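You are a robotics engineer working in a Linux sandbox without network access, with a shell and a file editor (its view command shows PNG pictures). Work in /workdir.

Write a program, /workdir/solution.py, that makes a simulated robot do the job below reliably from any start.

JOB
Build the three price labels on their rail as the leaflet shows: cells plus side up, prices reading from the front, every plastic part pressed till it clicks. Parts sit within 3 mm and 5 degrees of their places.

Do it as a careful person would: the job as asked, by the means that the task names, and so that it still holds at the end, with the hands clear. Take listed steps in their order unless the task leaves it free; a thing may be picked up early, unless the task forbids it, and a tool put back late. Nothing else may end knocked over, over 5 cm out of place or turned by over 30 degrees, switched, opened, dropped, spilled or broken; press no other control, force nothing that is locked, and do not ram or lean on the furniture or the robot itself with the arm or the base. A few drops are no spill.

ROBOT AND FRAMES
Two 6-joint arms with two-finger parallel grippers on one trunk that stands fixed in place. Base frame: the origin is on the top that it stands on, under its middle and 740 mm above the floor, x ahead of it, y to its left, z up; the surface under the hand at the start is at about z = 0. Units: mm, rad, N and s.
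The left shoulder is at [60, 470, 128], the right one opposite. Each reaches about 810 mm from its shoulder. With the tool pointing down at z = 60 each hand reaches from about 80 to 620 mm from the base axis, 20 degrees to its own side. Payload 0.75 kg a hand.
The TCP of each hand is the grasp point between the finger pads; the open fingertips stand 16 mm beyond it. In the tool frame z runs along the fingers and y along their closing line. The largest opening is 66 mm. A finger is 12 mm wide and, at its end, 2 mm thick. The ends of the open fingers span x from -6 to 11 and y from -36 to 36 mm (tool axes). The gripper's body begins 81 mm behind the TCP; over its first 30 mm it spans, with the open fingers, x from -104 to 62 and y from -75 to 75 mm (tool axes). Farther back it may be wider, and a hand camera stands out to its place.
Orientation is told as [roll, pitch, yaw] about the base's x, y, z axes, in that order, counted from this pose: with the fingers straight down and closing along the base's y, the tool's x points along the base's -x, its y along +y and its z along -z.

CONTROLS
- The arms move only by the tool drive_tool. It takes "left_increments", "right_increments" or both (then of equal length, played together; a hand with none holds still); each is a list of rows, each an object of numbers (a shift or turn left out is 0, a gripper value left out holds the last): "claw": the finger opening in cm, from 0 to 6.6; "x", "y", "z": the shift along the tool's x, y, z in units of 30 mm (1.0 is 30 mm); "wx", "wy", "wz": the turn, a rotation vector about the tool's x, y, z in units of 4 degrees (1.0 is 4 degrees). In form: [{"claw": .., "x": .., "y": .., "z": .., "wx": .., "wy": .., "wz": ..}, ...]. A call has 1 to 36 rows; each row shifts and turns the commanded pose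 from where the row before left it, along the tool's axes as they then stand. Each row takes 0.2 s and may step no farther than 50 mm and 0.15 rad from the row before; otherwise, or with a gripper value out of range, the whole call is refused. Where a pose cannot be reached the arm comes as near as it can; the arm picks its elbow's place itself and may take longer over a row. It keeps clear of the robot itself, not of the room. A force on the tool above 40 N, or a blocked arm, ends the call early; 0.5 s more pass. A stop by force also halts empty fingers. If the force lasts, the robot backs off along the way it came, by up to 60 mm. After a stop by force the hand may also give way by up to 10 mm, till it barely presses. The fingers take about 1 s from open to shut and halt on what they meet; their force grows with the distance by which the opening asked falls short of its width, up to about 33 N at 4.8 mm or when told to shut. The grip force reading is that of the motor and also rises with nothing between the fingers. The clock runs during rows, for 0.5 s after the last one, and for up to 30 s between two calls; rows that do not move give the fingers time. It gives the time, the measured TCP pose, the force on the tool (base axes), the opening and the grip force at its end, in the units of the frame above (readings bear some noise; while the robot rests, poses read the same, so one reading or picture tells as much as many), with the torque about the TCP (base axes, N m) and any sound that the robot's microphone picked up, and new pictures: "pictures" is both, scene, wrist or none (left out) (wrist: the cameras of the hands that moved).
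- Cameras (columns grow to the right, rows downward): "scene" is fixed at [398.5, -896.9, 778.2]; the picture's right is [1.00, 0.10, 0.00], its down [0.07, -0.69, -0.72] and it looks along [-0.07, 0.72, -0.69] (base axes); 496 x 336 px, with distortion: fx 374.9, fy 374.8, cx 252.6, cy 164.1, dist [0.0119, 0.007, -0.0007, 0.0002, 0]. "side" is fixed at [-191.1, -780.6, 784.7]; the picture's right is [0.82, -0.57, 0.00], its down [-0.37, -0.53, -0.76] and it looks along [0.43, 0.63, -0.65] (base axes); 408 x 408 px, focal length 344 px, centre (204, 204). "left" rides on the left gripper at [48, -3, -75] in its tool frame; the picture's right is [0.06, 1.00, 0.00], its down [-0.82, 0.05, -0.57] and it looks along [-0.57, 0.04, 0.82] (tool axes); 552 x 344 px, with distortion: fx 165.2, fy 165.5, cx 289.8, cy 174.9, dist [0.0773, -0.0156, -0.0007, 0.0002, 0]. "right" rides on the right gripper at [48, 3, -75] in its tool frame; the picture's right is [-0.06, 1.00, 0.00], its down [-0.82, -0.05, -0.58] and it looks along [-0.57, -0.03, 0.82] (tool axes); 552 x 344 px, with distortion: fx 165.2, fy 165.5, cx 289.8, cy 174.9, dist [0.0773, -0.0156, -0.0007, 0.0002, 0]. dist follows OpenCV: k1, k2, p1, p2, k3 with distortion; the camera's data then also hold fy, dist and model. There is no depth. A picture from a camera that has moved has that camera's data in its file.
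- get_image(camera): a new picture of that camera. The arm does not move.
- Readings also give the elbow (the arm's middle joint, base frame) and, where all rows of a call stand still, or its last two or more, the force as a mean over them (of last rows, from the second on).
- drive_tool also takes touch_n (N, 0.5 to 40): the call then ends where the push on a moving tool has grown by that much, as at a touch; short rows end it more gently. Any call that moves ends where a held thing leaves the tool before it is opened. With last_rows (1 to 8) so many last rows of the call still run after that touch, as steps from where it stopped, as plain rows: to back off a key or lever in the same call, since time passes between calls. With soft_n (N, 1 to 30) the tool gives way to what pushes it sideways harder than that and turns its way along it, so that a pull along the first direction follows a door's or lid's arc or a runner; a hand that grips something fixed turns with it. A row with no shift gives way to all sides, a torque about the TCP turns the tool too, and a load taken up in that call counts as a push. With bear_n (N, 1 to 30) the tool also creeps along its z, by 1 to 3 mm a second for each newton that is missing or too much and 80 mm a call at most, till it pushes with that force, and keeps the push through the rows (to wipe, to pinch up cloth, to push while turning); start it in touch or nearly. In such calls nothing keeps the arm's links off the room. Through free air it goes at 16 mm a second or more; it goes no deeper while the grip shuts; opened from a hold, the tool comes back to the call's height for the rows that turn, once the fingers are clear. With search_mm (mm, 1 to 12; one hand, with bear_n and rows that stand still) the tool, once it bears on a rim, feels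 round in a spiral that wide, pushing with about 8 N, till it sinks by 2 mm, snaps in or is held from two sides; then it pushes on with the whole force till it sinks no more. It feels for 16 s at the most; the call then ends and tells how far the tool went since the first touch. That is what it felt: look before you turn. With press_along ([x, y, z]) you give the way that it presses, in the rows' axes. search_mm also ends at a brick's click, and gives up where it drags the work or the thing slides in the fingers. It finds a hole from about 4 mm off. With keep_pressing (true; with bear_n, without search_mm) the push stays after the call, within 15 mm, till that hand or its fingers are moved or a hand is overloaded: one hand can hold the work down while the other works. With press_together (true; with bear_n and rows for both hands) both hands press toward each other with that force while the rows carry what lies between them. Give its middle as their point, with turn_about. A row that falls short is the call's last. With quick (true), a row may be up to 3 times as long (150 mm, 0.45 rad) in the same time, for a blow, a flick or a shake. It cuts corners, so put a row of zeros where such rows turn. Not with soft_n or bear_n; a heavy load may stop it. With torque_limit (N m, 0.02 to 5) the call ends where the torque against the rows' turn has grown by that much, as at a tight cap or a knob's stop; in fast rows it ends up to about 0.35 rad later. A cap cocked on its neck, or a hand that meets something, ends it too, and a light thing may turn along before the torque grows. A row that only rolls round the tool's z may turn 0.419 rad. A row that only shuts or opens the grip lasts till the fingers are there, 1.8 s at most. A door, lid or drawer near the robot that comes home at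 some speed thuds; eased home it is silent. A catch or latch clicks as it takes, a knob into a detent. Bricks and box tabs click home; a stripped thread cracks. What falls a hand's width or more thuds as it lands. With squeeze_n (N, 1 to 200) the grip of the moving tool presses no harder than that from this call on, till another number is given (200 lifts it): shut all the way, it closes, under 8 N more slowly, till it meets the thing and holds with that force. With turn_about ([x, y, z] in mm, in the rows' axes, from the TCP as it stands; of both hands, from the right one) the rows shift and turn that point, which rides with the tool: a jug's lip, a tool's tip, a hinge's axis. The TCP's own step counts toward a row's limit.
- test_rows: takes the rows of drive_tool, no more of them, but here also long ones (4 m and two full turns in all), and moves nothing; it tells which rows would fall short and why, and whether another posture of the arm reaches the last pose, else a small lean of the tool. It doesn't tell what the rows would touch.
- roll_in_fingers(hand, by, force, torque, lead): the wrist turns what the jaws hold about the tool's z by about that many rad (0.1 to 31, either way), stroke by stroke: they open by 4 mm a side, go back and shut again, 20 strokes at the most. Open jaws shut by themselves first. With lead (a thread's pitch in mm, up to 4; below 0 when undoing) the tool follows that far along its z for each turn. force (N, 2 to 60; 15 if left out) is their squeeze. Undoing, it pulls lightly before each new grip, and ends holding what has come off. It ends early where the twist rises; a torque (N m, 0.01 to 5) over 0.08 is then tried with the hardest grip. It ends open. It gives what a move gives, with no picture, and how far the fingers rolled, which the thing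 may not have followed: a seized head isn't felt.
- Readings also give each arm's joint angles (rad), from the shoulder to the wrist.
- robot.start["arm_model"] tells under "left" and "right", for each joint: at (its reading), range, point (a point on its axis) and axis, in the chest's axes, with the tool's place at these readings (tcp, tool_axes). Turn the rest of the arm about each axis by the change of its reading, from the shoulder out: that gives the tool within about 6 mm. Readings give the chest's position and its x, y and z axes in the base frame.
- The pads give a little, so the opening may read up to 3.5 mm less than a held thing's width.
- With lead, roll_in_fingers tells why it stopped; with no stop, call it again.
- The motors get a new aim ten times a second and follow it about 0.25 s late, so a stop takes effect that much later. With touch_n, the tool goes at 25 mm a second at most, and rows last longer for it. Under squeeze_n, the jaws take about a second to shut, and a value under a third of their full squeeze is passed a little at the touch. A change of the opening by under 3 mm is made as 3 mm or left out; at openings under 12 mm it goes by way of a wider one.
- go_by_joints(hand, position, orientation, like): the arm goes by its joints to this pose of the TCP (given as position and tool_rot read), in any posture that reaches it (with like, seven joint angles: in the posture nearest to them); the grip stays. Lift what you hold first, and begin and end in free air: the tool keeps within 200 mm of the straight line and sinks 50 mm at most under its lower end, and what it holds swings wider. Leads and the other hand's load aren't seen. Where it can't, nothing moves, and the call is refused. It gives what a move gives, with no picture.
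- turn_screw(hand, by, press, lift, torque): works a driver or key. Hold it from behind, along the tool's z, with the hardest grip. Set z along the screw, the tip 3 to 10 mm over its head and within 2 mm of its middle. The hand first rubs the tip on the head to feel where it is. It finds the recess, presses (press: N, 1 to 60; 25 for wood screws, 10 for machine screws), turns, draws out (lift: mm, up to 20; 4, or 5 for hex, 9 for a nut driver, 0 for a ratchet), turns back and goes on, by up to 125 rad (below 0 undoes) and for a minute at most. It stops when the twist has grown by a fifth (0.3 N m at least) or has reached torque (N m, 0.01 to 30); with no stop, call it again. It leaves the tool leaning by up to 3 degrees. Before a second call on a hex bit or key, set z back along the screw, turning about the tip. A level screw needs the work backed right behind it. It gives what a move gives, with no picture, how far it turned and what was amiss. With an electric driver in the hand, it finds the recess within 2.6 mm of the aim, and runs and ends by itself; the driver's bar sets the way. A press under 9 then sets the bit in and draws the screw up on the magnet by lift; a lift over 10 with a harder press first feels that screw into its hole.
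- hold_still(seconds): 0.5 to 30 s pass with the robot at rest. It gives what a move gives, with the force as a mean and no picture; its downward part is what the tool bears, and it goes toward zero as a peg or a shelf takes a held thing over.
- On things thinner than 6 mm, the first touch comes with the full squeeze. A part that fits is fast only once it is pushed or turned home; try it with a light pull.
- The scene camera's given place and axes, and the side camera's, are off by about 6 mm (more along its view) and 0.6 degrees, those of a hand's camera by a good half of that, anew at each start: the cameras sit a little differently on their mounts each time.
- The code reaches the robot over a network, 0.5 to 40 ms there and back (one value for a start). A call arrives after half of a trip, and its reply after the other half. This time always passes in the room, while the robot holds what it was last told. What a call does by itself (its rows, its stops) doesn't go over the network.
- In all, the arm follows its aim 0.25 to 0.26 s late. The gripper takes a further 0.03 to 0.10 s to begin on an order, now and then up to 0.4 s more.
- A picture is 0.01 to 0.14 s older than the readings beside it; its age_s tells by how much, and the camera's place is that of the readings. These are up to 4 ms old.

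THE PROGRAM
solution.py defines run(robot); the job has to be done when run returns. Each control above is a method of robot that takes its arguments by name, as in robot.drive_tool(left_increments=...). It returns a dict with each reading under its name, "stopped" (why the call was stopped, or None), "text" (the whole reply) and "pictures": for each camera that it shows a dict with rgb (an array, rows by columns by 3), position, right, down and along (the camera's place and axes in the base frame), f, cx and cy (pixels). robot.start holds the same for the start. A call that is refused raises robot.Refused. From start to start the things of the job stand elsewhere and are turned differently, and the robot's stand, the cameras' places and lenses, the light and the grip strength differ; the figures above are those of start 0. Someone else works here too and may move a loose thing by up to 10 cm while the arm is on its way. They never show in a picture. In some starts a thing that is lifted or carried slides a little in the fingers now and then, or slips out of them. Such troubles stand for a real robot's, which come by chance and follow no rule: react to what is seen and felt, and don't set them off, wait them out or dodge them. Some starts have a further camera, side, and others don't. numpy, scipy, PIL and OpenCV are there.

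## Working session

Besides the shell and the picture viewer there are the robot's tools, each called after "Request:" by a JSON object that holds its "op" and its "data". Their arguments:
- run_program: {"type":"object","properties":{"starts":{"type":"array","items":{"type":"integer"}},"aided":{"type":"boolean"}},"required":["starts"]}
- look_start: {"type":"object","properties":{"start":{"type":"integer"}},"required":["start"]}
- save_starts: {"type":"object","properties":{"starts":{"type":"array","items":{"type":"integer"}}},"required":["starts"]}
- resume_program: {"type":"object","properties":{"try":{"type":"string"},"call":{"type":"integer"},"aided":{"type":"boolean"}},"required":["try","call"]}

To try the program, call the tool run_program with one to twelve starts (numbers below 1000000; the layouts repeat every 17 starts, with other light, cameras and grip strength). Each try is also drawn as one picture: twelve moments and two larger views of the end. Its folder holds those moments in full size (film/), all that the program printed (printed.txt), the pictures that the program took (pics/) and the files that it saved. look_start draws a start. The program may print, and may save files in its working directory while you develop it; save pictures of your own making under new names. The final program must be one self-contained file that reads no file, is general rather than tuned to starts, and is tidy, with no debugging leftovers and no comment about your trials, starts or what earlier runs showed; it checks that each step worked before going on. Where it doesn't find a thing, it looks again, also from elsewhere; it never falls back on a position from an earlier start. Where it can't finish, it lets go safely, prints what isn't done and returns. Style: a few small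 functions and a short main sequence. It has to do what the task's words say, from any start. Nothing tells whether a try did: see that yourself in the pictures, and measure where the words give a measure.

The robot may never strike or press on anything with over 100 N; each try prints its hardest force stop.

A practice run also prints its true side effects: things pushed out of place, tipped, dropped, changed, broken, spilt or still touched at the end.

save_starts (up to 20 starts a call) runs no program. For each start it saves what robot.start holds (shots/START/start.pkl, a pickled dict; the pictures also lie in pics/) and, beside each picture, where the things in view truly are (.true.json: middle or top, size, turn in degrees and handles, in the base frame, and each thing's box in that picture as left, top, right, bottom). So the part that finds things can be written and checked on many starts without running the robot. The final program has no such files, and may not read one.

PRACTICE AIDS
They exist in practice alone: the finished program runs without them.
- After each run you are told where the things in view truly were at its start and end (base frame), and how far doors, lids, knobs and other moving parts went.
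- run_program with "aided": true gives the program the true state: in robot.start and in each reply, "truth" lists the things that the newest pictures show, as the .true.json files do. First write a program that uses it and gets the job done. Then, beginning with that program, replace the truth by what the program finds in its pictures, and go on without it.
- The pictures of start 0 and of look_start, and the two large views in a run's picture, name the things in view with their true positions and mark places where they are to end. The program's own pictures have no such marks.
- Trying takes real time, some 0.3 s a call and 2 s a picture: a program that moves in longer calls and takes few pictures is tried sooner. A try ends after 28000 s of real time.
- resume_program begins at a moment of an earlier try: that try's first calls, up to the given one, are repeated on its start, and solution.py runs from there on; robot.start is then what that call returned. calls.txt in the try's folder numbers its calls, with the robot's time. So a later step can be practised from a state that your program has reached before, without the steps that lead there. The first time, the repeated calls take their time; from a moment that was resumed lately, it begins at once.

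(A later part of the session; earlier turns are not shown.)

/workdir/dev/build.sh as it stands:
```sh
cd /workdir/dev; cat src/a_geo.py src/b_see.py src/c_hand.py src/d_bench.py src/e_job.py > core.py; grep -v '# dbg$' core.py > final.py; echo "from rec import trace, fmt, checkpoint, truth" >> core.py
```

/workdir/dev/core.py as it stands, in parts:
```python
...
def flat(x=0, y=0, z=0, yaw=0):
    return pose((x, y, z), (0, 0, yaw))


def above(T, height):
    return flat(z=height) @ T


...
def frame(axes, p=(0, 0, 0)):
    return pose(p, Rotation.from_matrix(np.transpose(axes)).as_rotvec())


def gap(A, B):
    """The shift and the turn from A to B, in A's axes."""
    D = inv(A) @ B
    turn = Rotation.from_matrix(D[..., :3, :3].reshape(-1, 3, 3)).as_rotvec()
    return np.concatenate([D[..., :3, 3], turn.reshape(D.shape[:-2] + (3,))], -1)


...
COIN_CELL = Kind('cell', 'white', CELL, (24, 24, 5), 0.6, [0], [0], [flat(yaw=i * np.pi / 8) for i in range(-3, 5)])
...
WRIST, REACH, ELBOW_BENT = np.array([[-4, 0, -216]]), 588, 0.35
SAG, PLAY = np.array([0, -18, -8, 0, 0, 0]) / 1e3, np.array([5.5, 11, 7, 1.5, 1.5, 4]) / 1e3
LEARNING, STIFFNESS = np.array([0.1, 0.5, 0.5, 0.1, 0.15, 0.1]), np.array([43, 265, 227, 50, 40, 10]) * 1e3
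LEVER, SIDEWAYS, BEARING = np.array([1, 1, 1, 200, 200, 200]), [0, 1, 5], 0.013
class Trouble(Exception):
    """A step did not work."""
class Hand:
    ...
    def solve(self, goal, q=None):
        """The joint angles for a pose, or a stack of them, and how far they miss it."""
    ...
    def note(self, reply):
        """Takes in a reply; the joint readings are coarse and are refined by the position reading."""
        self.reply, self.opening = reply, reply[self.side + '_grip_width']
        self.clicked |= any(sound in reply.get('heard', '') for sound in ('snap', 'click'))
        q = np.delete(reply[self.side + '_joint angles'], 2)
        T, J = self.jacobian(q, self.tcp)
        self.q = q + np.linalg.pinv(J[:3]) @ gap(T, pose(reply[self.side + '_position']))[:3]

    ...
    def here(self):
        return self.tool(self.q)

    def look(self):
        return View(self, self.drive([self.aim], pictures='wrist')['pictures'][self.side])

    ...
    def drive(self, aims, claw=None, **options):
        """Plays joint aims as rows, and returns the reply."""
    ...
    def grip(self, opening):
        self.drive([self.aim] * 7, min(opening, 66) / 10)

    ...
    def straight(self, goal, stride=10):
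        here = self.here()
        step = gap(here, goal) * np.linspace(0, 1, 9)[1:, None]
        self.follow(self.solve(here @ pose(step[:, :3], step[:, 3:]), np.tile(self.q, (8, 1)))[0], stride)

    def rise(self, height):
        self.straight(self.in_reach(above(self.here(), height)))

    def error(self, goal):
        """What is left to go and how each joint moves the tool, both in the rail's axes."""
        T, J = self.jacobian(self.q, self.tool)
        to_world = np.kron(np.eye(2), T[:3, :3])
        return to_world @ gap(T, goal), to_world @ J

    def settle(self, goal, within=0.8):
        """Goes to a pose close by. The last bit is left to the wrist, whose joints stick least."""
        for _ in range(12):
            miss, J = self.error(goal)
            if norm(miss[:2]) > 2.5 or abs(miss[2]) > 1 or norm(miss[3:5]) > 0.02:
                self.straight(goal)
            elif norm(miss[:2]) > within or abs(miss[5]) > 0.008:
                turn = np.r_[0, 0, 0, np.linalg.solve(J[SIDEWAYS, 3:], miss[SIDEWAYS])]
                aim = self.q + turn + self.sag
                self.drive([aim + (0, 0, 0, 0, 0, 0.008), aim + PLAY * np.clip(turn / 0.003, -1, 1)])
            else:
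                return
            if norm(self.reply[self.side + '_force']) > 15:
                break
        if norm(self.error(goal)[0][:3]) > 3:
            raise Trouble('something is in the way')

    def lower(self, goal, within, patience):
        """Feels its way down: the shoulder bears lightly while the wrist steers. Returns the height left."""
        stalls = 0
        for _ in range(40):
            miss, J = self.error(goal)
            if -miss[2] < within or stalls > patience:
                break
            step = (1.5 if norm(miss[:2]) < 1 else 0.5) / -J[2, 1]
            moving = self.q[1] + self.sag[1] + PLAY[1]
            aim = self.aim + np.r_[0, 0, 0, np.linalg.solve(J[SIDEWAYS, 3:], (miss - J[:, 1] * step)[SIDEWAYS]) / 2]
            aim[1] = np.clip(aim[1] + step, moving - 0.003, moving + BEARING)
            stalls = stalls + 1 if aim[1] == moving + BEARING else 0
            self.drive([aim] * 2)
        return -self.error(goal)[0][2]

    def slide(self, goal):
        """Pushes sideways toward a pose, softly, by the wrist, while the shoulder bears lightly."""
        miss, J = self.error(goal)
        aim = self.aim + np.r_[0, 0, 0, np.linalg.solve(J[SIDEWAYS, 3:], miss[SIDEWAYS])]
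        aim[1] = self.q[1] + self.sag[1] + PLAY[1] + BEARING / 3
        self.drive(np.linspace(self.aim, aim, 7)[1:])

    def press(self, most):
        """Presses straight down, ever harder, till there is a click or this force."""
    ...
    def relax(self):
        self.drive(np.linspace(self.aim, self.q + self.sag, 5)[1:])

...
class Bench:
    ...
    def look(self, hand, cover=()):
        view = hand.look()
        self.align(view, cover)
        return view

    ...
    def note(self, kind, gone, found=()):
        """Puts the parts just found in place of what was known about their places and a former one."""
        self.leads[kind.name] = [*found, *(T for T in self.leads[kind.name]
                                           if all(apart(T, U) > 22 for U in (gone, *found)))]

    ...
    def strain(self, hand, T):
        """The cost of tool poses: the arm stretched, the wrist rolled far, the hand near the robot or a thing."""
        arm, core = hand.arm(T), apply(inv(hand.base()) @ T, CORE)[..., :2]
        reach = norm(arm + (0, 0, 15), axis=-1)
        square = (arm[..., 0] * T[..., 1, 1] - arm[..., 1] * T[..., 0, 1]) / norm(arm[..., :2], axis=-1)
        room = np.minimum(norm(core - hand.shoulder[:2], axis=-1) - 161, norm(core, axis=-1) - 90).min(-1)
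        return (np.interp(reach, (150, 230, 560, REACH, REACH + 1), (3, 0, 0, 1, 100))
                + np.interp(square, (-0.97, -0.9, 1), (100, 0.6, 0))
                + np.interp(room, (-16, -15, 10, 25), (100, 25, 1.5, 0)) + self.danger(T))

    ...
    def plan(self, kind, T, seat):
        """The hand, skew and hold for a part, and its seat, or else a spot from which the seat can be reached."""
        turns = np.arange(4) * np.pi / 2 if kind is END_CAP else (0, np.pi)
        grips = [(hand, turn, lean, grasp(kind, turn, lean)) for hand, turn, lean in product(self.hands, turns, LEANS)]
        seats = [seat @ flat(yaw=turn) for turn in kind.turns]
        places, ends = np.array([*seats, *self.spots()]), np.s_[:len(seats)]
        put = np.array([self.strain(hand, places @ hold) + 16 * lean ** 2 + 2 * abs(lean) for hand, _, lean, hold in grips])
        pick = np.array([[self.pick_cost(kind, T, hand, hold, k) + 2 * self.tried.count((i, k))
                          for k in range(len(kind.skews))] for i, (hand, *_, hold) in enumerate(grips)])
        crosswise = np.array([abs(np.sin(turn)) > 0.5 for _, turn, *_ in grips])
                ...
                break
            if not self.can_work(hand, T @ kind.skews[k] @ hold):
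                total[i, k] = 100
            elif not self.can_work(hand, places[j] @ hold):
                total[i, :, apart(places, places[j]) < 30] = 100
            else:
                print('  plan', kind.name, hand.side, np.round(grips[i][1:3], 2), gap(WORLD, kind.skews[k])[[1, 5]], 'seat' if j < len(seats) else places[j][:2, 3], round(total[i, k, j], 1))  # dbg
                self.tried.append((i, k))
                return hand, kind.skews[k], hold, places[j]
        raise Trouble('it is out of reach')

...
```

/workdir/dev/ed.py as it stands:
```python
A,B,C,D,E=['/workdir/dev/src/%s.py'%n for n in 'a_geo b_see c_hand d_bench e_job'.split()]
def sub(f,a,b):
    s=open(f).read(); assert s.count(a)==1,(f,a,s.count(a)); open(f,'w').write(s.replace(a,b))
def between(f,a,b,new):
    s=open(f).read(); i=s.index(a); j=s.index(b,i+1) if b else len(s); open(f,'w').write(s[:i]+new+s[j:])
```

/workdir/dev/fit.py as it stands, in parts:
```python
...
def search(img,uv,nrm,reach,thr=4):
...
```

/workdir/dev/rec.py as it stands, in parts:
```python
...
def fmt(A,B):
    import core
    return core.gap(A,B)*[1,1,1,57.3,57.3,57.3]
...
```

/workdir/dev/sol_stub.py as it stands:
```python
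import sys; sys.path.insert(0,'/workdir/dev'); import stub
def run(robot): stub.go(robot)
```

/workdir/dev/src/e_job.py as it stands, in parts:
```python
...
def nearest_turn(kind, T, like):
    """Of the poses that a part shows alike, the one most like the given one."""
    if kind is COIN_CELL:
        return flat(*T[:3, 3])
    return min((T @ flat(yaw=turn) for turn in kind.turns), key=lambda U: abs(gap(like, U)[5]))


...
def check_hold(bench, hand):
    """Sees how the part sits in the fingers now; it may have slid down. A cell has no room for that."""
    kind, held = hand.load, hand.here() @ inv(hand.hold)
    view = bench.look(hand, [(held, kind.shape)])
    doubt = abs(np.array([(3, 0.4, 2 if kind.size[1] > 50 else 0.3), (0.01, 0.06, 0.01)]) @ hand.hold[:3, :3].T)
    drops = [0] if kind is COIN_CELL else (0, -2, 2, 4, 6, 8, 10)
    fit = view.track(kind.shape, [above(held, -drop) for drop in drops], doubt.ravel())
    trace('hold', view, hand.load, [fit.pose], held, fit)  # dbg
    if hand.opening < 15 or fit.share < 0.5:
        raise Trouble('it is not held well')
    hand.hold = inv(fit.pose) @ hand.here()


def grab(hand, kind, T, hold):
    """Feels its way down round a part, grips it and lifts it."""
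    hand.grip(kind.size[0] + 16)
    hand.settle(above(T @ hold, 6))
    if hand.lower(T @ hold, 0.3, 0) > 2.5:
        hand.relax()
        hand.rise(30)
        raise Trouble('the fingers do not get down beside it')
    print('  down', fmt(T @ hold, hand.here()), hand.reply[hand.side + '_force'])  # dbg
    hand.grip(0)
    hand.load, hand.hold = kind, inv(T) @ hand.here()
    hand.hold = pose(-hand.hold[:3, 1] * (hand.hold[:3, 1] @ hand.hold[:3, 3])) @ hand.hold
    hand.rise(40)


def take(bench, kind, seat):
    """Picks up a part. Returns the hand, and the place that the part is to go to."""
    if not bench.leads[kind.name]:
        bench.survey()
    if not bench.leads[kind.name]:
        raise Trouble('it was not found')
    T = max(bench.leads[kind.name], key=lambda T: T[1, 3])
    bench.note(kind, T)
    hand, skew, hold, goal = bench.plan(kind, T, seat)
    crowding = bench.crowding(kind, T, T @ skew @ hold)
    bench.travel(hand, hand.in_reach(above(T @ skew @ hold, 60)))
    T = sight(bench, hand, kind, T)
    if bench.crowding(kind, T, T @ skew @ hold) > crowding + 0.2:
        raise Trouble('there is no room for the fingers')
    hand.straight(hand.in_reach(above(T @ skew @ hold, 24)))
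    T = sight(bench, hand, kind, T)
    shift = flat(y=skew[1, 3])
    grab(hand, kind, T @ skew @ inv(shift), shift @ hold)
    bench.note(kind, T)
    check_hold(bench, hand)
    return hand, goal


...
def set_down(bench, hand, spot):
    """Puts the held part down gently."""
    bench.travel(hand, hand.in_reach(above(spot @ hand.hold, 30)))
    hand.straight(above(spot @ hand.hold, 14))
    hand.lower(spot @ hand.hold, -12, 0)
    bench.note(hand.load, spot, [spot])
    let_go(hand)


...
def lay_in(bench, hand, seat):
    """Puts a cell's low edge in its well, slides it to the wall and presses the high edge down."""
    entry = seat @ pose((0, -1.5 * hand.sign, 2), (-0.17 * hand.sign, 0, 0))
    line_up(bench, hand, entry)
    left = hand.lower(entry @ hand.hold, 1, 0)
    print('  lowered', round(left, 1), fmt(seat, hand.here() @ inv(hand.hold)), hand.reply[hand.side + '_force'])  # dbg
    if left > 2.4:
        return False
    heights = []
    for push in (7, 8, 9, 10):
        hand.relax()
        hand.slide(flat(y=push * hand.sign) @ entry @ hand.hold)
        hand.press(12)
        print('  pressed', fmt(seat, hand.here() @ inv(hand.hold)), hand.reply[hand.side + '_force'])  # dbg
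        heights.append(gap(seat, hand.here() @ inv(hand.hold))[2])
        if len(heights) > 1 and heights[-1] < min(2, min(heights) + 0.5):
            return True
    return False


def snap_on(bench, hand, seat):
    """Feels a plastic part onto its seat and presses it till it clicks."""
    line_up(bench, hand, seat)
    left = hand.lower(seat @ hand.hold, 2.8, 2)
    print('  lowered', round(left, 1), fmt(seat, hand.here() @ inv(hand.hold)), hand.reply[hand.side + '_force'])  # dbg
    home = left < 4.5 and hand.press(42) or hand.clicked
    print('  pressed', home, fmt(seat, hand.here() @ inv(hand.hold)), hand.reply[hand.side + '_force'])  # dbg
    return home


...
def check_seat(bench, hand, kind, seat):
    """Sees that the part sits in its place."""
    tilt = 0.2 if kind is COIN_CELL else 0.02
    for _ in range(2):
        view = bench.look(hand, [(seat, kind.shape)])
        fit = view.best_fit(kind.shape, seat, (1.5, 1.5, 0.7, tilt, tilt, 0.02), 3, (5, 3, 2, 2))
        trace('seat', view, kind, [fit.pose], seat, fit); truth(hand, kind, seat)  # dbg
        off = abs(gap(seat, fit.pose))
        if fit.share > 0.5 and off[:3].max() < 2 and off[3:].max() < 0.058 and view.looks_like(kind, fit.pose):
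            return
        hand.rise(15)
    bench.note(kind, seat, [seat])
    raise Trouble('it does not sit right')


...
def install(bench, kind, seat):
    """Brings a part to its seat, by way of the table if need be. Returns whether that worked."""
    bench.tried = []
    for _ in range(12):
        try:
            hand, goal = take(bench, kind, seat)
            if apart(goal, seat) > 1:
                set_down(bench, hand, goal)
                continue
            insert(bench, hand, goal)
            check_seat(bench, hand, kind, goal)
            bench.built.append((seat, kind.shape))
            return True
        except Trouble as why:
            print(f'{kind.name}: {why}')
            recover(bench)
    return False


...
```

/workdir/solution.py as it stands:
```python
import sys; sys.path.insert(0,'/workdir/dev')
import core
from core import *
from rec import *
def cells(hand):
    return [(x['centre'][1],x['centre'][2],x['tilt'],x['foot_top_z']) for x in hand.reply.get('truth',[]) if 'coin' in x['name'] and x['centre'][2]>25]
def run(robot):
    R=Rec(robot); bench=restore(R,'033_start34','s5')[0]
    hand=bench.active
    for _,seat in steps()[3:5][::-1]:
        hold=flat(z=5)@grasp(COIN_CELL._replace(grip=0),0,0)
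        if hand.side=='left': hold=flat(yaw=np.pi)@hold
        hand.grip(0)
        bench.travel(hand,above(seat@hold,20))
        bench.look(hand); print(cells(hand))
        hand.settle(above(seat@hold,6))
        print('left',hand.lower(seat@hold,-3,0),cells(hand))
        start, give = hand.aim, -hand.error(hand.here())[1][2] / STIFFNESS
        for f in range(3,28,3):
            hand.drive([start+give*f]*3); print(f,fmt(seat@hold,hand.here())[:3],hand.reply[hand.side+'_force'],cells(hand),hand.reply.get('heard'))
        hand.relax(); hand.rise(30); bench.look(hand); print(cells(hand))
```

```bash
cd /workdir/dev; python - <<'EOF'
from ed import *
between(C,"    def settle(self","    def lower(self",'''    def settle(self, goal, within=0.8):
        """Hovers at a pose close by, or a little higher where the stretched arm is less sure of its height.
        The last bit is left to the wrist, whose joints stick least."""
        slack = np.interp(self.q[2], (0.6, 1.4), (4.5, 1.3))
        goal = above(goal, slack - 1)
        for _ in range(12):
            miss, J = self.error(goal)
            if norm(miss[:2]) > 2.5 or abs(miss[2]) > slack or norm(miss[3:5]) > 0.02:
                self.straight(goal)
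            elif norm(miss[:2]) > within or abs(miss[5]) > 0.008:
                turn = np.r_[0, 0, 0, np.linalg.solve(J[SIDEWAYS, 3:], miss[SIDEWAYS])]
                aim = self.q + turn + self.sag
                self.drive([aim + (0, 0, 0, 0, 0, 0.008), aim + PLAY * np.clip(turn / 0.003, -1, 1)])
            else:
                return
            if norm(self.reply[self.side + '_force']) > 17:
                break
        if norm(self.error(goal)[0][:3] / (3, 3, slack + 3)) > 1:
            raise Trouble('something is in the way')

''')
sub(C,"LEARNING, STIFFNESS = np.array([0.1, 0.5, 0.5, 0.1, 0.15, 0.1])","LEARNING, STIFFNESS = np.array([0.1, 0.45, 0.3, 0.1, 0.15, 0.1])")
sub(C,"np.array([0, -18, -8, 0, 0, 0]) / 1e3, np.array([5.5, 11, 7, 1.5, 1.5, 4]) / 1e3","np.array([0, -18, -9, 0, 0, 0]) / 1e3, np.array([5.5, 11, 7, 1.5, 1.5, 4]) / 1e3")
sub(D,"(150, 230, 560, REACH, REACH + 1), (3, 0, 0, 1, 100)","(150, 230, 530, REACH, REACH + 1), (3, 0, 0, 2.5, 100)")
sub(E,'''    kind, held = hand.load, hand.here() @ inv(hand.hold)
    view = bench.look(hand, [(held, kind.shape)])
''','''    kind = hand.load
    view = bench.look(hand, [(hand.here() @ inv(hand.hold), kind.shape)])
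    held = hand.here() @ inv(hand.hold)
''')
between(E,"def grab(","def take(",'''def grab(hand, kind, T, hold):
    """Feels its way down round a part, neither too high nor too deep, grips it and lifts it."""
    hand.grip(kind.size[0] + 16)
    for _ in range(3):
        hand.settle(above(T @ hold, 6))
        left = hand.lower(T @ hold, 0.4, 0)
        if left > -1.2:
            break
    if left > 2.5:
        hand.relax()
        raise Trouble('the fingers do not get down beside it')
    print('  down', _, fmt(T @ hold, hand.here()), hand.reply[hand.side + '_force'])  # dbg
    hand.grip(0)
    hand.load, hand.hold = kind, inv(T) @ hand.here() @ flat(y=gap(hand.here(), T @ hold)[1])
    hand.rise(40)


''')
sub(E,"    shift = flat(y=skew[1, 3])\n    grab(hand, kind, T @ skew @ inv(shift), shift @ hold)\n","    grab(hand, kind, T, hold)\n")
sub(E,"    hand, skew, hold, goal = bench.plan","    hand, hold, goal = bench.plan")
s=open(E).read().replace("T @ skew @ hold","T @ hold"); open(E,'w').write(s)
sub(D,"return hand, kind.skews[k], hold, places[j]","return hand, kind.skews[k] @ hold, places[j]")
sub(D,'"""The hand, skew and hold for a part,','"""The hand and hold for a part,')
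sub(E,"    bench.note(hand.load, spot, [spot])","    bench.note(hand.load, spot, [nearest_turn(hand.load, spot, spot)])")
between(E,"    heights = []\n","def snap_on",'''    for push in (7, 8, 9):
        hand.relax()
        hand.slide(flat(y=push * hand.sign) @ entry @ hand.hold)
        hand.press(12)
        print('  pressed', fmt(seat, hand.here() @ inv(hand.hold)), hand.reply[hand.side + '_force'])  # dbg
        across, along, height = gap(seat, hand.here() @ inv(hand.hold))[:3] * (1, hand.sign, 1)
        if along > 0.4:
            break
    return abs(across) < 2.5 and -0.8 < along < 3.3 and height < 3.8


def tamp(hand, seat):
    """Presses a cell flat with the shut fingertips, drawing it toward the wall that it was slid to."""
    turned = frame(hand.hold[:3, :3].T)
    top = seat @ flat(0, -hand.sign, COIN_CELL.size[2]) @ turned @ flat(np.clip(50 * turned[2, 0], -5, 5))
    hand.grip(0)
    with suppress(Trouble):
        hand.settle(above(top, 6))
        hand.lower(top, -3, 0)
        hand.slide(flat(y=4 * hand.sign) @ top)
        hand.press(12)
        print('  tamped', fmt(top, hand.here()), hand.reply[hand.side + '_force'])  # dbg
    hand.relax()
    hand.rise(45)
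    hand.grip(66)


''')
sub(E,"    tilt = 0.2 if kind is COIN_CELL else 0.02\n","")
sub(E,"(1.5, 1.5, 0.7, tilt, tilt, 0.02)","(1.5, 1.5, 0.7, 0.02, 0.02, 0.02)")
sub(E,"off[:3].max() < 2 and off[3:].max() < 0.058","off[:3].max() < 2.3 and off[3:].max() < 0.07")
sub(E,"            check_seat(bench, hand, kind, goal)\n","            if kind is COIN_CELL:\n                tamp(hand, goal)\n            check_seat(bench, hand, kind, goal)\n")
EOF
sh build.sh; grep -n "skew" src/e_job.py; cd ..; for f in runs/033_*/out.txt runs/030_*/out.txt; do awk '/ plan /{k=$2 $3} / seat [lr] / && k !~ /^cell/{print k, $0}' $f; done | sed 's/  */ /g; s/\[ /[/' | python -c "
import sys,re,numpy as np,collections
D=collections.defaultdict(list)
for l in sys.stdin:
    m=re.search(r'\[(.*?)\] (\S+)/',l)
    D[re.sub('blue|pink|orange','',l.split()[0])].append([*map(float,m[1].split()),float(m[2])])
for k,v in D.items():
    v=np.array(v); print(k,len(v),'mean',v.mean(0).round(2),'max',abs(v).max(0)[:6],'minshare',v[:,6].min())
"; cp dev/sol_stub.py solution.py
```

```text
back 63 mean [ 0.05 -0.04 -0.32 -0.02 -0.04 -0.03  0.9 ] max [0.3  0.75 0.92 0.78 0.47 0.42] minshare 0.78
display 42 mean [ 0.07  0.07  0.01  0.03 -0.43  0.03  0.96] max [0.35 0.5  0.62 0.68 0.74 0.3 ] minshare 0.89
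endcap 26 mean [-0.06  0.07 -0.05 -0.11 -0.02 -0.03  0.93] max [0.25 1.11 0.25 1.3  0.24 0.45] minshare 0.65
```

Request:
{"op": "run_program", "data": {"starts": [41,42,44,46,49,52,53,54], "aided": true}}

```text
start 41: the program ran to its end; ended at 1390 s after 1191 calls; force stops 0; side effects: none; picture: runs/035_start41/film.png
truly, at the start (base frame, mm): coin cell middle [178.0, 41.0, 19.0], turned -83.0 degrees; coin cell middle [185.0, -15.0, 19.0], turned -58.0 degrees; coin cell middle [193.0, -70.0, 19.0], turned -58.0 degrees; coin cell middle [200.0, -126.0, 19.0], turned -33.0 degrees; coin cell middle [207.0, -181.0, 19.0], turned -33.0 degrees; coin cell middle [214.0, -237.0, 19.0], turned -8.0 degrees; blue label back middle [375.0, 305.0, 9.0], turned -139.0 degrees; blue price display middle [444.0, -323.0, 6.0], turned 168.0 degrees; pink label back middle [248.0, 163.0, 9.0], turned -176.0 degrees; pink price display middle [326.0, -402.0, 6.0], turned -119.0 degrees; orange label back middle [225.0, 298.0, 9.0], turned -171.0 degrees; orange price display middle [180.0, -578.0, 6.0], turned -150.0 degrees; black end cap middle [527.0, 226.0, 9.0], turned 143.0 degrees; black end cap middle [223.0, -391.0, 9.0], turned 173.0 degrees; cell holder middle [196.0, -98.0, 8.0], turned -83.0 degrees; price rail leaflet middle [520.0, -46.0, 133.0], turned -94.0 degrees
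truly, at the end (base frame, mm): coin cell middle [330.0, 6.0, 31.0], turned -83.0 degrees; coin cell middle [330.0, -27.0, 31.0], turned -57.0 degrees; coin cell middle [330.0, -94.0, 31.0], turned -57.0 degrees; coin cell middle [330.0, -127.0, 31.0], turned -33.0 degrees; coin cell middle [330.0, -194.0, 31.0], turned -32.0 degrees; coin cell middle [330.0, -227.0, 31.0], turned -8.0 degrees; blue label back middle [330.0, -10.0, 24.0], turned -90.0 degrees; blue price display middle [330.0, -10.0, 34.0], turned -90.0 degrees; pink label back middle [330.0, -110.0, 24.0], turned -90.0 degrees; pink price display middle [330.0, -110.0, 34.0], turned -90.0 degrees; orange label back middle [330.0, -210.0, 24.0], turned -90.0 degrees; orange price display middle [330.0, -210.0, 34.0], turned -90.0 degrees; black end cap middle [330.0, 59.0, 31.0], turned 90.0 degrees; black end cap middle [330.0, -279.0, 31.0], turned 90.0 degrees; purple spout cap middle [285.0, 435.0, 7.0], turned -90.0 degrees; green banded wipes roll middle [390.0, 435.0, 51.0], turned -90.0 degrees
end cpu 65 []

start 42: the program ran to its end; ended at 1452 s after 1225 calls; force stops 0; side effects: none; picture: runs/035_start42/film.png
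truly, at the start (base frame, mm): coin cell middle [250.0, -12.0, 19.0], turned -88.0 degrees; coin cell middle [252.0, -68.0, 19.0], turned -63.0 degrees; coin cell middle [254.0, -124.0, 19.0], turned -63.0 degrees; coin cell middle [256.0, -180.0, 19.0], turned -38.0 degrees; coin cell middle [258.0, -236.0, 19.0], turned -38.0 degrees; coin cell middle [259.0, -292.0, 19.0], turned -13.0 degrees; blue label back middle [201.0, 85.0, 9.0], turned -125.0 degrees; blue price display middle [434.0, -499.0, 6.0], turned 25.0 degrees; pink label back middle [314.0, 106.0, 9.0], turned -60.0 degrees; pink price display middle [124.0, -317.0, 6.0], turned 133.0 degrees; orange label back middle [364.0, 248.0, 9.0], turned -16.0 degrees; orange price display middle [427.0, -188.0, 6.0], turned -116.0 degrees; black end cap middle [422.0, -68.0, 9.0], turned -67.0 degrees; black end cap middle [264.0, -445.0, 9.0], turned 60.0 degrees; purple banded wipes roll middle [390.0, 475.0, 51.0], turned 50.0 degrees; green banded wipes roll middle [390.0, 385.0, 51.0], turned -90.0 degrees
truly, at the end (base frame, mm): coin cell middle [330.0, -44.0, 31.0], turned -87.0 degrees; coin cell middle [330.0, -77.0, 31.0], turned -62.0 degrees; coin cell middle [330.0, -144.0, 31.0], turned -62.0 degrees; coin cell middle [330.0, -176.0, 31.0], turned -37.0 degrees; coin cell middle [330.0, -243.0, 31.0], turned -37.0 degrees; blue label back middle [330.0, -60.0, 24.0], turned -90.0 degrees; blue price display middle [330.0, -60.0, 34.0], turned -90.0 degrees; pink label back middle [330.0, -160.0, 24.0], turned 90.0 degrees; pink price display middle [330.0, -160.0, 34.0], turned -90.0 degrees; orange label back middle [330.0, -260.0, 24.0], turned 90.0 degrees; orange price display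 middle [330.0, -260.0, 34.0], turned -90.0 degrees; black end cap middle [330.0, 9.0, 31.0], turned -90.0 degrees; black end cap middle [330.0, -329.0, 31.0], turned 90.0 degrees; yellow spout cap middle [285.0, 475.0, 7.0], turned -90.0 degrees; purple banded wipes roll middle [390.0, 475.0, 51.0], turned 50.0 degrees; green spout cap middle [285.0, 565.0, 7.0], turned -90.0 degrees
end cpu 73 []

start 44: the program ran to its end; ended at 1267 s after 1066 calls; force stops 0; side effects: none; picture: runs/035_start44/film.png
truly, at the start (base frame, mm): coin cell middle [173.0, 38.0, 19.0], turned -72.0 degrees; coin cell middle [190.0, -15.0, 19.0], turned -47.0 degrees; coin cell middle [208.0, -68.0, 19.0], turned -47.0 degrees; coin cell middle [225.0, -122.0, 19.0], turned -22.0 degrees; coin cell middle [242.0, -175.0, 19.0], turned -22.0 degrees; coin cell middle [259.0, -228.0, 19.0], turned 3.0 degrees; blue label back middle [438.0, 112.0, 9.0], turned -78.0 degrees; blue price display middle [262.0, -459.0, 6.0], turned 43.0 degrees; pink label back middle [204.0, 310.0, 9.0], turned 26.0 degrees; pink price display middle [342.0, -332.0, 6.0], turned 165.0 degrees; orange label back middle [560.0, 250.0, 9.0], turned -120.0 degrees; orange price display middle [560.0, -344.0, 6.0], turned 84.0 degrees; black end cap middle [389.0, 307.0, 9.0], turned 104.0 degrees; black end cap middle [409.0, -18.0, 9.0], turned -36.0 degrees; cell holder middle [216.0, -95.0, 8.0], turned -72.0 degrees; price rail leaflet middle [608.0, -42.0, 133.0], turned -91.0 degrees
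truly, at the end (base frame, mm): coin cell middle [330.0, 106.0, 31.0], turned -74.0 degrees; coin cell middle [330.0, 74.0, 31.0], turned -56.0 degrees; coin cell middle [330.0, 6.0, 31.0], turned -48.0 degrees; coin cell middle [330.0, -27.0, 31.0], turned -22.0 degrees; coin cell middle [330.0, -93.0, 31.0], turned -22.0 degrees; coin cell middle [330.0, -127.0, 31.0], turned 10.0 degrees; blue label back middle [330.0, 90.0, 24.0], turned 90.0 degrees; blue price display middle [330.0, 90.0, 34.0], turned -90.0 degrees; pink label back middle [330.0, -10.0, 24.0], turned -90.0 degrees; pink price display middle [330.0, -10.0, 34.0], turned -90.0 degrees; orange label back middle [330.0, -110.0, 24.0], turned -90.0 degrees; orange price display middle [330.0, -110.0, 34.0], turned -90.0 degrees; black end cap middle [330.0, 159.0, 31.0], turned 90.0 degrees; black end cap middle [330.0, -179.0, 31.0], turned -90.0 degrees; purple spout cap middle [285.0, 535.0, 7.0], turned -90.0 degrees; green banded wipes roll middle [390.0, 535.0, 51.0], turned -90.0 degrees
end cpu 65 []

start 46: the program ran to its end; ended at 1911 s after 1590 calls; force stops 0; side effects: none; picture: runs/035_start46/film.png
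truly, at the start (base frame, mm): coin cell middle [157.0, 71.0, 19.0], turned -102.0 degrees; coin cell middle [146.0, 16.0, 19.0], turned -77.0 degrees; coin cell middle [134.0, -39.0, 19.0], turned -77.0 degrees; coin cell middle [123.0, -93.0, 19.0], turned -52.0 degrees; coin cell middle [112.0, -148.0, 19.0], turned -52.0 degrees; coin cell middle [100.0, -203.0, 19.0], turned -27.0 degrees; blue label back middle [336.0, -77.0, 9.0], turned -75.0 degrees; blue price display middle [355.0, -459.0, 6.0], turned 13.0 degrees; pink label back middle [185.0, 186.0, 9.0], turned -146.0 degrees; pink price display middle [346.0, -351.0, 6.0], turned 8.0 degrees; orange label back middle [293.0, 283.0, 9.0], turned -94.0 degrees; orange price display middle [360.0, -218.0, 6.0], turned 0.0 degrees; black end cap middle [174.0, 291.0, 9.0], turned 174.0 degrees; black end cap middle [186.0, -514.0, 9.0], turned -37.0 degrees; price rail leaflet middle [529.0, -123.0, 133.0], turned -89.0 degrees; cell holder middle [129.0, -66.0, 8.0], turned -102.0 degrees
truly, at the end (base frame, mm): coin cell middle [230.0, 7.0, 31.0], turned -101.0 degrees; coin cell middle [230.0, -26.0, 31.0], turned -77.0 degrees; coin cell middle [230.0, -226.0, 31.0], turned -79.0 degrees; coin cell middle [230.0, -94.0, 31.0], turned 37.0 degrees; coin cell middle [229.0, -126.0, 31.0], turned -45.0 degrees; coin cell middle [230.0, -193.0, 31.0], turned -28.0 degrees; blue label back middle [230.0, -10.0, 24.0], turned -90.0 degrees; blue price display middle [230.0, -10.0, 34.0], turned -90.0 degrees; pink label back middle [230.0, -110.0, 24.0], turned 90.0 degrees; pink price display middle [230.0, -110.0, 34.0], turned -90.0 degrees; orange label back middle [230.0, -210.0, 24.0],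 turned -90.0 degrees; orange price display middle [230.0, -210.0, 34.0], turned -90.0 degrees; black end cap middle [230.0, 59.0, 31.0], turned 90.0 degrees; black end cap middle [230.0, -279.0, 31.0], turned 90.0 degrees; green banded wipes roll middle [290.0, 435.0, 51.0], turned -90.0 degrees; purple spout cap middle [185.0, 435.0, 7.0], turned -90.0 degrees
end cpu 81 ['cell: it does not go in', 'cell: it does not go in']

start 49: the program ran to its end; ended at 1527 s after 1245 calls; force stops 0; side effects: none; picture: runs/035_start49/film.png
truly, at the start (base frame, mm): coin cell middle [190.0, 108.0, 19.0], turned -94.0 degrees; coin cell middle [185.0, 52.0, 19.0], turned -69.0 degrees; coin cell middle [181.0, -4.0, 19.0], turned -69.0 degrees; coin cell middle [177.0, -59.0, 19.0], turned -44.0 degrees; coin cell middle [173.0, -115.0, 19.0], turned -44.0 degrees; coin cell middle [169.0, -171.0, 19.0], turned -19.0 degrees; blue label back middle [319.0, 212.0, 9.0], turned -180.0 degrees; blue price display middle [439.0, -352.0, 6.0], turned 164.0 degrees; pink label back middle [439.0, 1.0, 9.0], turned -157.0 degrees; pink price display middle [239.0, -343.0, 6.0], turned 0.0 degrees; orange label back middle [471.0, 252.0, 9.0], turned -126.0 degrees; orange price display middle [423.0, -192.0, 6.0], turned -104.0 degrees; black end cap middle [66.0, 128.0, 9.0], turned -74.0 degrees; black end cap middle [105.0, -183.0, 9.0], turned -165.0 degrees; cell holder middle [179.0, -31.0, 8.0], turned -94.0 degrees; price rail leaflet middle [606.0, -110.0, 133.0], turned -91.0 degrees
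truly, at the end (base frame, mm): coin cell middle [330.0, 57.0, 31.0], turned -97.0 degrees; coin cell middle [330.0, 24.0, 31.0], turned -70.0 degrees; coin cell middle [330.0, -44.0, 31.0], turned -70.0 degrees; coin cell middle [330.0, -76.0, 31.0], turned -44.0 degrees; coin cell middle [330.0, -143.0, 31.0], turned -45.0 degrees; coin cell middle [330.0, -176.0, 31.0], turned -17.0 degrees; blue label back middle [330.0, 40.0, 24.0], turned 90.0 degrees; blue price display middle [330.0, 40.0, 34.0], turned -90.0 degrees; pink label back middle [330.0, -60.0, 24.0], turned -90.0 degrees; pink price display middle [330.0, -60.0, 34.0], turned -90.0 degrees; orange label back middle [330.0, -160.0, 24.0], turned -90.0 degrees; orange price display middle [330.0, -160.0, 34.0], turned -90.0 degrees; black end cap middle [330.0, 109.0, 31.0], turned -90.0 degrees; black end cap middle [330.0, -229.0, 31.0], turned -90.0 degrees; purple spout cap middle [285.0, 485.0, 7.0], turned -90.0 degrees; green banded wipes roll middle [390.0, 485.0, 51.0], turned -90.0 degrees
end cpu 76 ['pink back: it is not as it was last seen']

start 52: the program ran to its end; ended at 1986 s after 1631 calls; force stops 0; side effects: none; picture: runs/035_start52/film.png
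truly, at the start (base frame, mm): coin cell middle [199.0, 108.0, 19.0], turned -90.0 degrees; coin cell middle [200.0, 52.0, 19.0], turned -65.0 degrees; coin cell middle [200.0, -4.0, 19.0], turned -65.0 degrees; coin cell middle [200.0, -60.0, 19.0], turned -40.0 degrees; coin cell middle [200.0, -116.0, 19.0], turned -40.0 degrees; coin cell middle [201.0, -172.0, 19.0], turned -15.0 degrees; blue label back middle [435.0, 27.0, 9.0], turned -2.0 degrees; blue price display middle [209.0, -318.0, 6.0], turned 90.0 degrees; pink label back middle [255.0, 272.0, 9.0], turned -89.0 degrees; pink price display middle [545.0, -296.0, 6.0], turned -91.0 degrees; orange label back middle [444.0, 263.0, 9.0], turned -71.0 degrees; orange price display middle [312.0, -375.0, 6.0], turned 64.0 degrees; black end cap middle [465.0, 100.0, 9.0], turned 73.0 degrees; black end cap middle [253.0, -197.0, 9.0], turned -11.0 degrees; cell holder middle [200.0, -32.0, 8.0], turned -90.0 degrees; price rail leaflet middle [623.0, 20.0, 133.0], turned -93.0 degrees
truly, at the end (base frame, mm): coin cell middle [330.0, 56.0, 31.0], turned -90.0 degrees; coin cell middle [330.0, 24.0, 31.0], turned -65.0 degrees; coin cell middle [330.0, -44.0, 31.0], turned -64.0 degrees; coin cell middle [330.0, -76.0, 31.0], turned -38.0 degrees; coin cell middle [330.0, -144.0, 31.0], turned -39.0 degrees; coin cell middle [330.0, -177.0, 31.0], turned -14.0 degrees; blue label back middle [330.0, 40.0, 24.0], turned -90.0 degrees; blue price display middle [330.0, 40.0, 34.0], turned -90.0 degrees; pink label back middle [330.0, -60.0, 24.0], turned -90.0 degrees; pink price display middle [359.0, -238.0, 21.0], turned -112.0 degrees; orange label back middle [330.0, -160.0, 24.0], turned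 -90.0 degrees; orange price display middle [312.0, -375.0, 6.0], turned 64.0 degrees; black end cap middle [465.0, 100.0, 9.0], turned 73.0 degrees; black end cap middle [253.0, -197.0, 9.0], turned -11.0 degrees; purple spout cap middle [285.0, 485.0, 7.0], turned -90.0 degrees; green banded wipes roll middle [390.0, 485.0, 51.0], turned -90.0 degrees
end cpu 104 ['orange back: it is not as it was last seen', 'pink display: stopped in row 11 (right hand): the held thing left the ', 'pink display: it is not as it was last seen', 'pink display: it was not found', 'pink display: it was not found', 'pink display: it was not found', 'pink display: it was not found', 'pink display: it was not found']

start 53: the program ran to its end; ended at 2454 s after 2186 calls; force stops 0; side effects: none; picture: runs/035_start53/film.png
truly, at the start (base frame, mm): coin cell middle [125.0, -101.0, 19.0], turned -79.0 degrees; coin cell middle [136.0, -156.0, 19.0], turned -54.0 degrees; coin cell middle [147.0, -211.0, 19.0], turned -54.0 degrees; coin cell middle [158.0, -266.0, 19.0], turned -29.0 degrees; coin cell middle [169.0, -321.0, 19.0], turned -29.0 degrees; coin cell middle [180.0, -376.0, 19.0], turned -4.0 degrees; blue label back middle [201.0, 203.0, 9.0], turned -55.0 degrees; blue price display middle [368.0, -348.0, 6.0], turned 103.0 degrees; pink label back middle [312.0, 135.0, 9.0], turned 96.0 degrees; pink price display middle [236.0, -508.0, 6.0], turned -105.0 degrees; orange label back middle [122.0, 28.0, 9.0], turned 92.0 degrees; orange price display middle [468.0, -468.0, 6.0], turned -128.0 degrees; black end cap middle [379.0, -105.0, 9.0], turned -77.0 degrees; black end cap middle [380.0, -226.0, 9.0], turned 38.0 degrees; purple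 banded wipes roll middle [340.0, 475.0, 51.0], turned 50.0 degrees; green banded wipes roll middle [340.0, 385.0, 51.0], turned -90.0 degrees
truly, at the end (base frame, mm): coin cell middle [280.0, -43.0, 31.0], turned -78.0 degrees; coin cell middle [280.0, -76.0, 31.0], turned 60.0 degrees; coin cell middle [280.0, -143.0, 31.0], turned -53.0 degrees; coin cell middle [280.0, -176.0, 31.0], turned -30.0 degrees; coin cell middle [280.0, -244.0, 31.0], turned -33.0 degrees; coin cell middle [280.0, -277.0, 31.0], turned 6.0 degrees; blue label back middle [280.0, -60.0, 24.0], turned -90.0 degrees; blue price display middle [280.0, -60.0, 34.0], turned -90.0 degrees; pink label back middle [280.0, -160.0, 24.0], turned -90.0 degrees; pink price display middle [280.0, -160.0, 34.0], turned -90.0 degrees; orange label back middle [280.0, -260.0, 24.0], turned 90.0 degrees; orange price display middle [280.0, -260.0, 35.0], turned -90.0 degrees; black end cap middle [280.0, 9.0, 31.0], turned -90.0 degrees; black end cap middle [280.0, -329.0, 31.0], turned 90.0 degrees; purple banded wipes roll middle [340.0, 475.0, 51.0], turned 50.0 degrees; green banded wipes roll middle [340.0, 385.0, 51.0], turned -90.0 degrees
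end cpu 113 ['cell: it does not go in', 'cell: it does not go in', 'cell: it does not go in', 'cell: it does not sit right', 'cell: the fingers do not get down beside it', 'cell: it does not sit right', 'cell: the fingers do not get down beside it', 'cell: the fingers do not get down beside it']

start 54: the program ran to its end; ended at 1307 s after 1089 calls; force stops 0; side effects: none; picture: runs/035_start54/film.png
truly, at the start (base frame, mm): coin cell middle [168.0, 28.0, 19.0], turned -91.0 degrees; coin cell middle [167.0, -28.0, 19.0], turned -66.0 degrees; coin cell middle [167.0, -84.0, 19.0], turned -66.0 degrees; coin cell middle [166.0, -140.0, 19.0], turned -41.0 degrees; coin cell middle [166.0, -196.0, 19.0], turned -41.0 degrees; coin cell middle [165.0, -252.0, 19.0], turned -16.0 degrees; blue label back middle [374.0, 264.0, 9.0], turned -170.0 degrees; blue price display middle [415.0, -212.0, 6.0], turned 79.0 degrees; pink label back middle [384.0, 19.0, 9.0], turned 131.0 degrees; pink price display middle [69.0, -304.0, 6.0], turned -134.0 degrees; orange label back middle [157.0, 299.0, 9.0], turned 20.0 degrees; orange price display middle [323.0, -441.0, 6.0], turned 7.0 degrees; black end cap middle [419.0, 113.0, 9.0], turned 86.0 degrees; black end cap middle [443.0, -377.0, 9.0], turned 22.0 degrees; cell holder middle [167.0, -112.0, 8.0], turned -91.0 degrees; price rail leaflet middle [574.0, -41.0, 133.0], turned -89.0 degrees
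truly, at the end (base frame, mm): coin cell middle [280.0, 57.0, 31.0], turned -90.0 degrees; coin cell middle [280.0, 24.0, 31.0], turned -56.0 degrees; coin cell middle [280.0, -43.0, 31.0], turned -65.0 degrees; coin cell middle [280.0, -76.0, 31.0], turned -39.0 degrees; coin cell middle [280.0, -143.0, 31.0], turned -39.0 degrees; coin cell middle [280.0, -176.0, 31.0], turned -15.0 degrees; blue label back middle [280.0, 40.0, 24.0], turned 90.0 degrees; blue price display middle [280.0, 40.0, 34.0], turned -90.0 degrees; pink label back middle [280.0, -60.0, 24.0], turned 90.0 degrees; pink price display middle [280.0, -60.0, 34.0], turned -90.0 degrees; orange label back middle [280.0, -160.0, 24.0], turned 90.0 degrees; orange price display middle [280.0, -160.0, 34.0], turned -90.0 degrees; black end cap middle [280.0, 109.0, 31.0], turned -90.0 degrees; black end cap middle [280.0, -229.0, 31.0], turned 90.0 degrees; green banded wipes roll middle [340.0, 485.0, 51.0], turned -90.0 degrees; purple banded wipes roll middle [340.0, 575.0, 51.0], turned 50.0 degrees
end cpu 65 []
```

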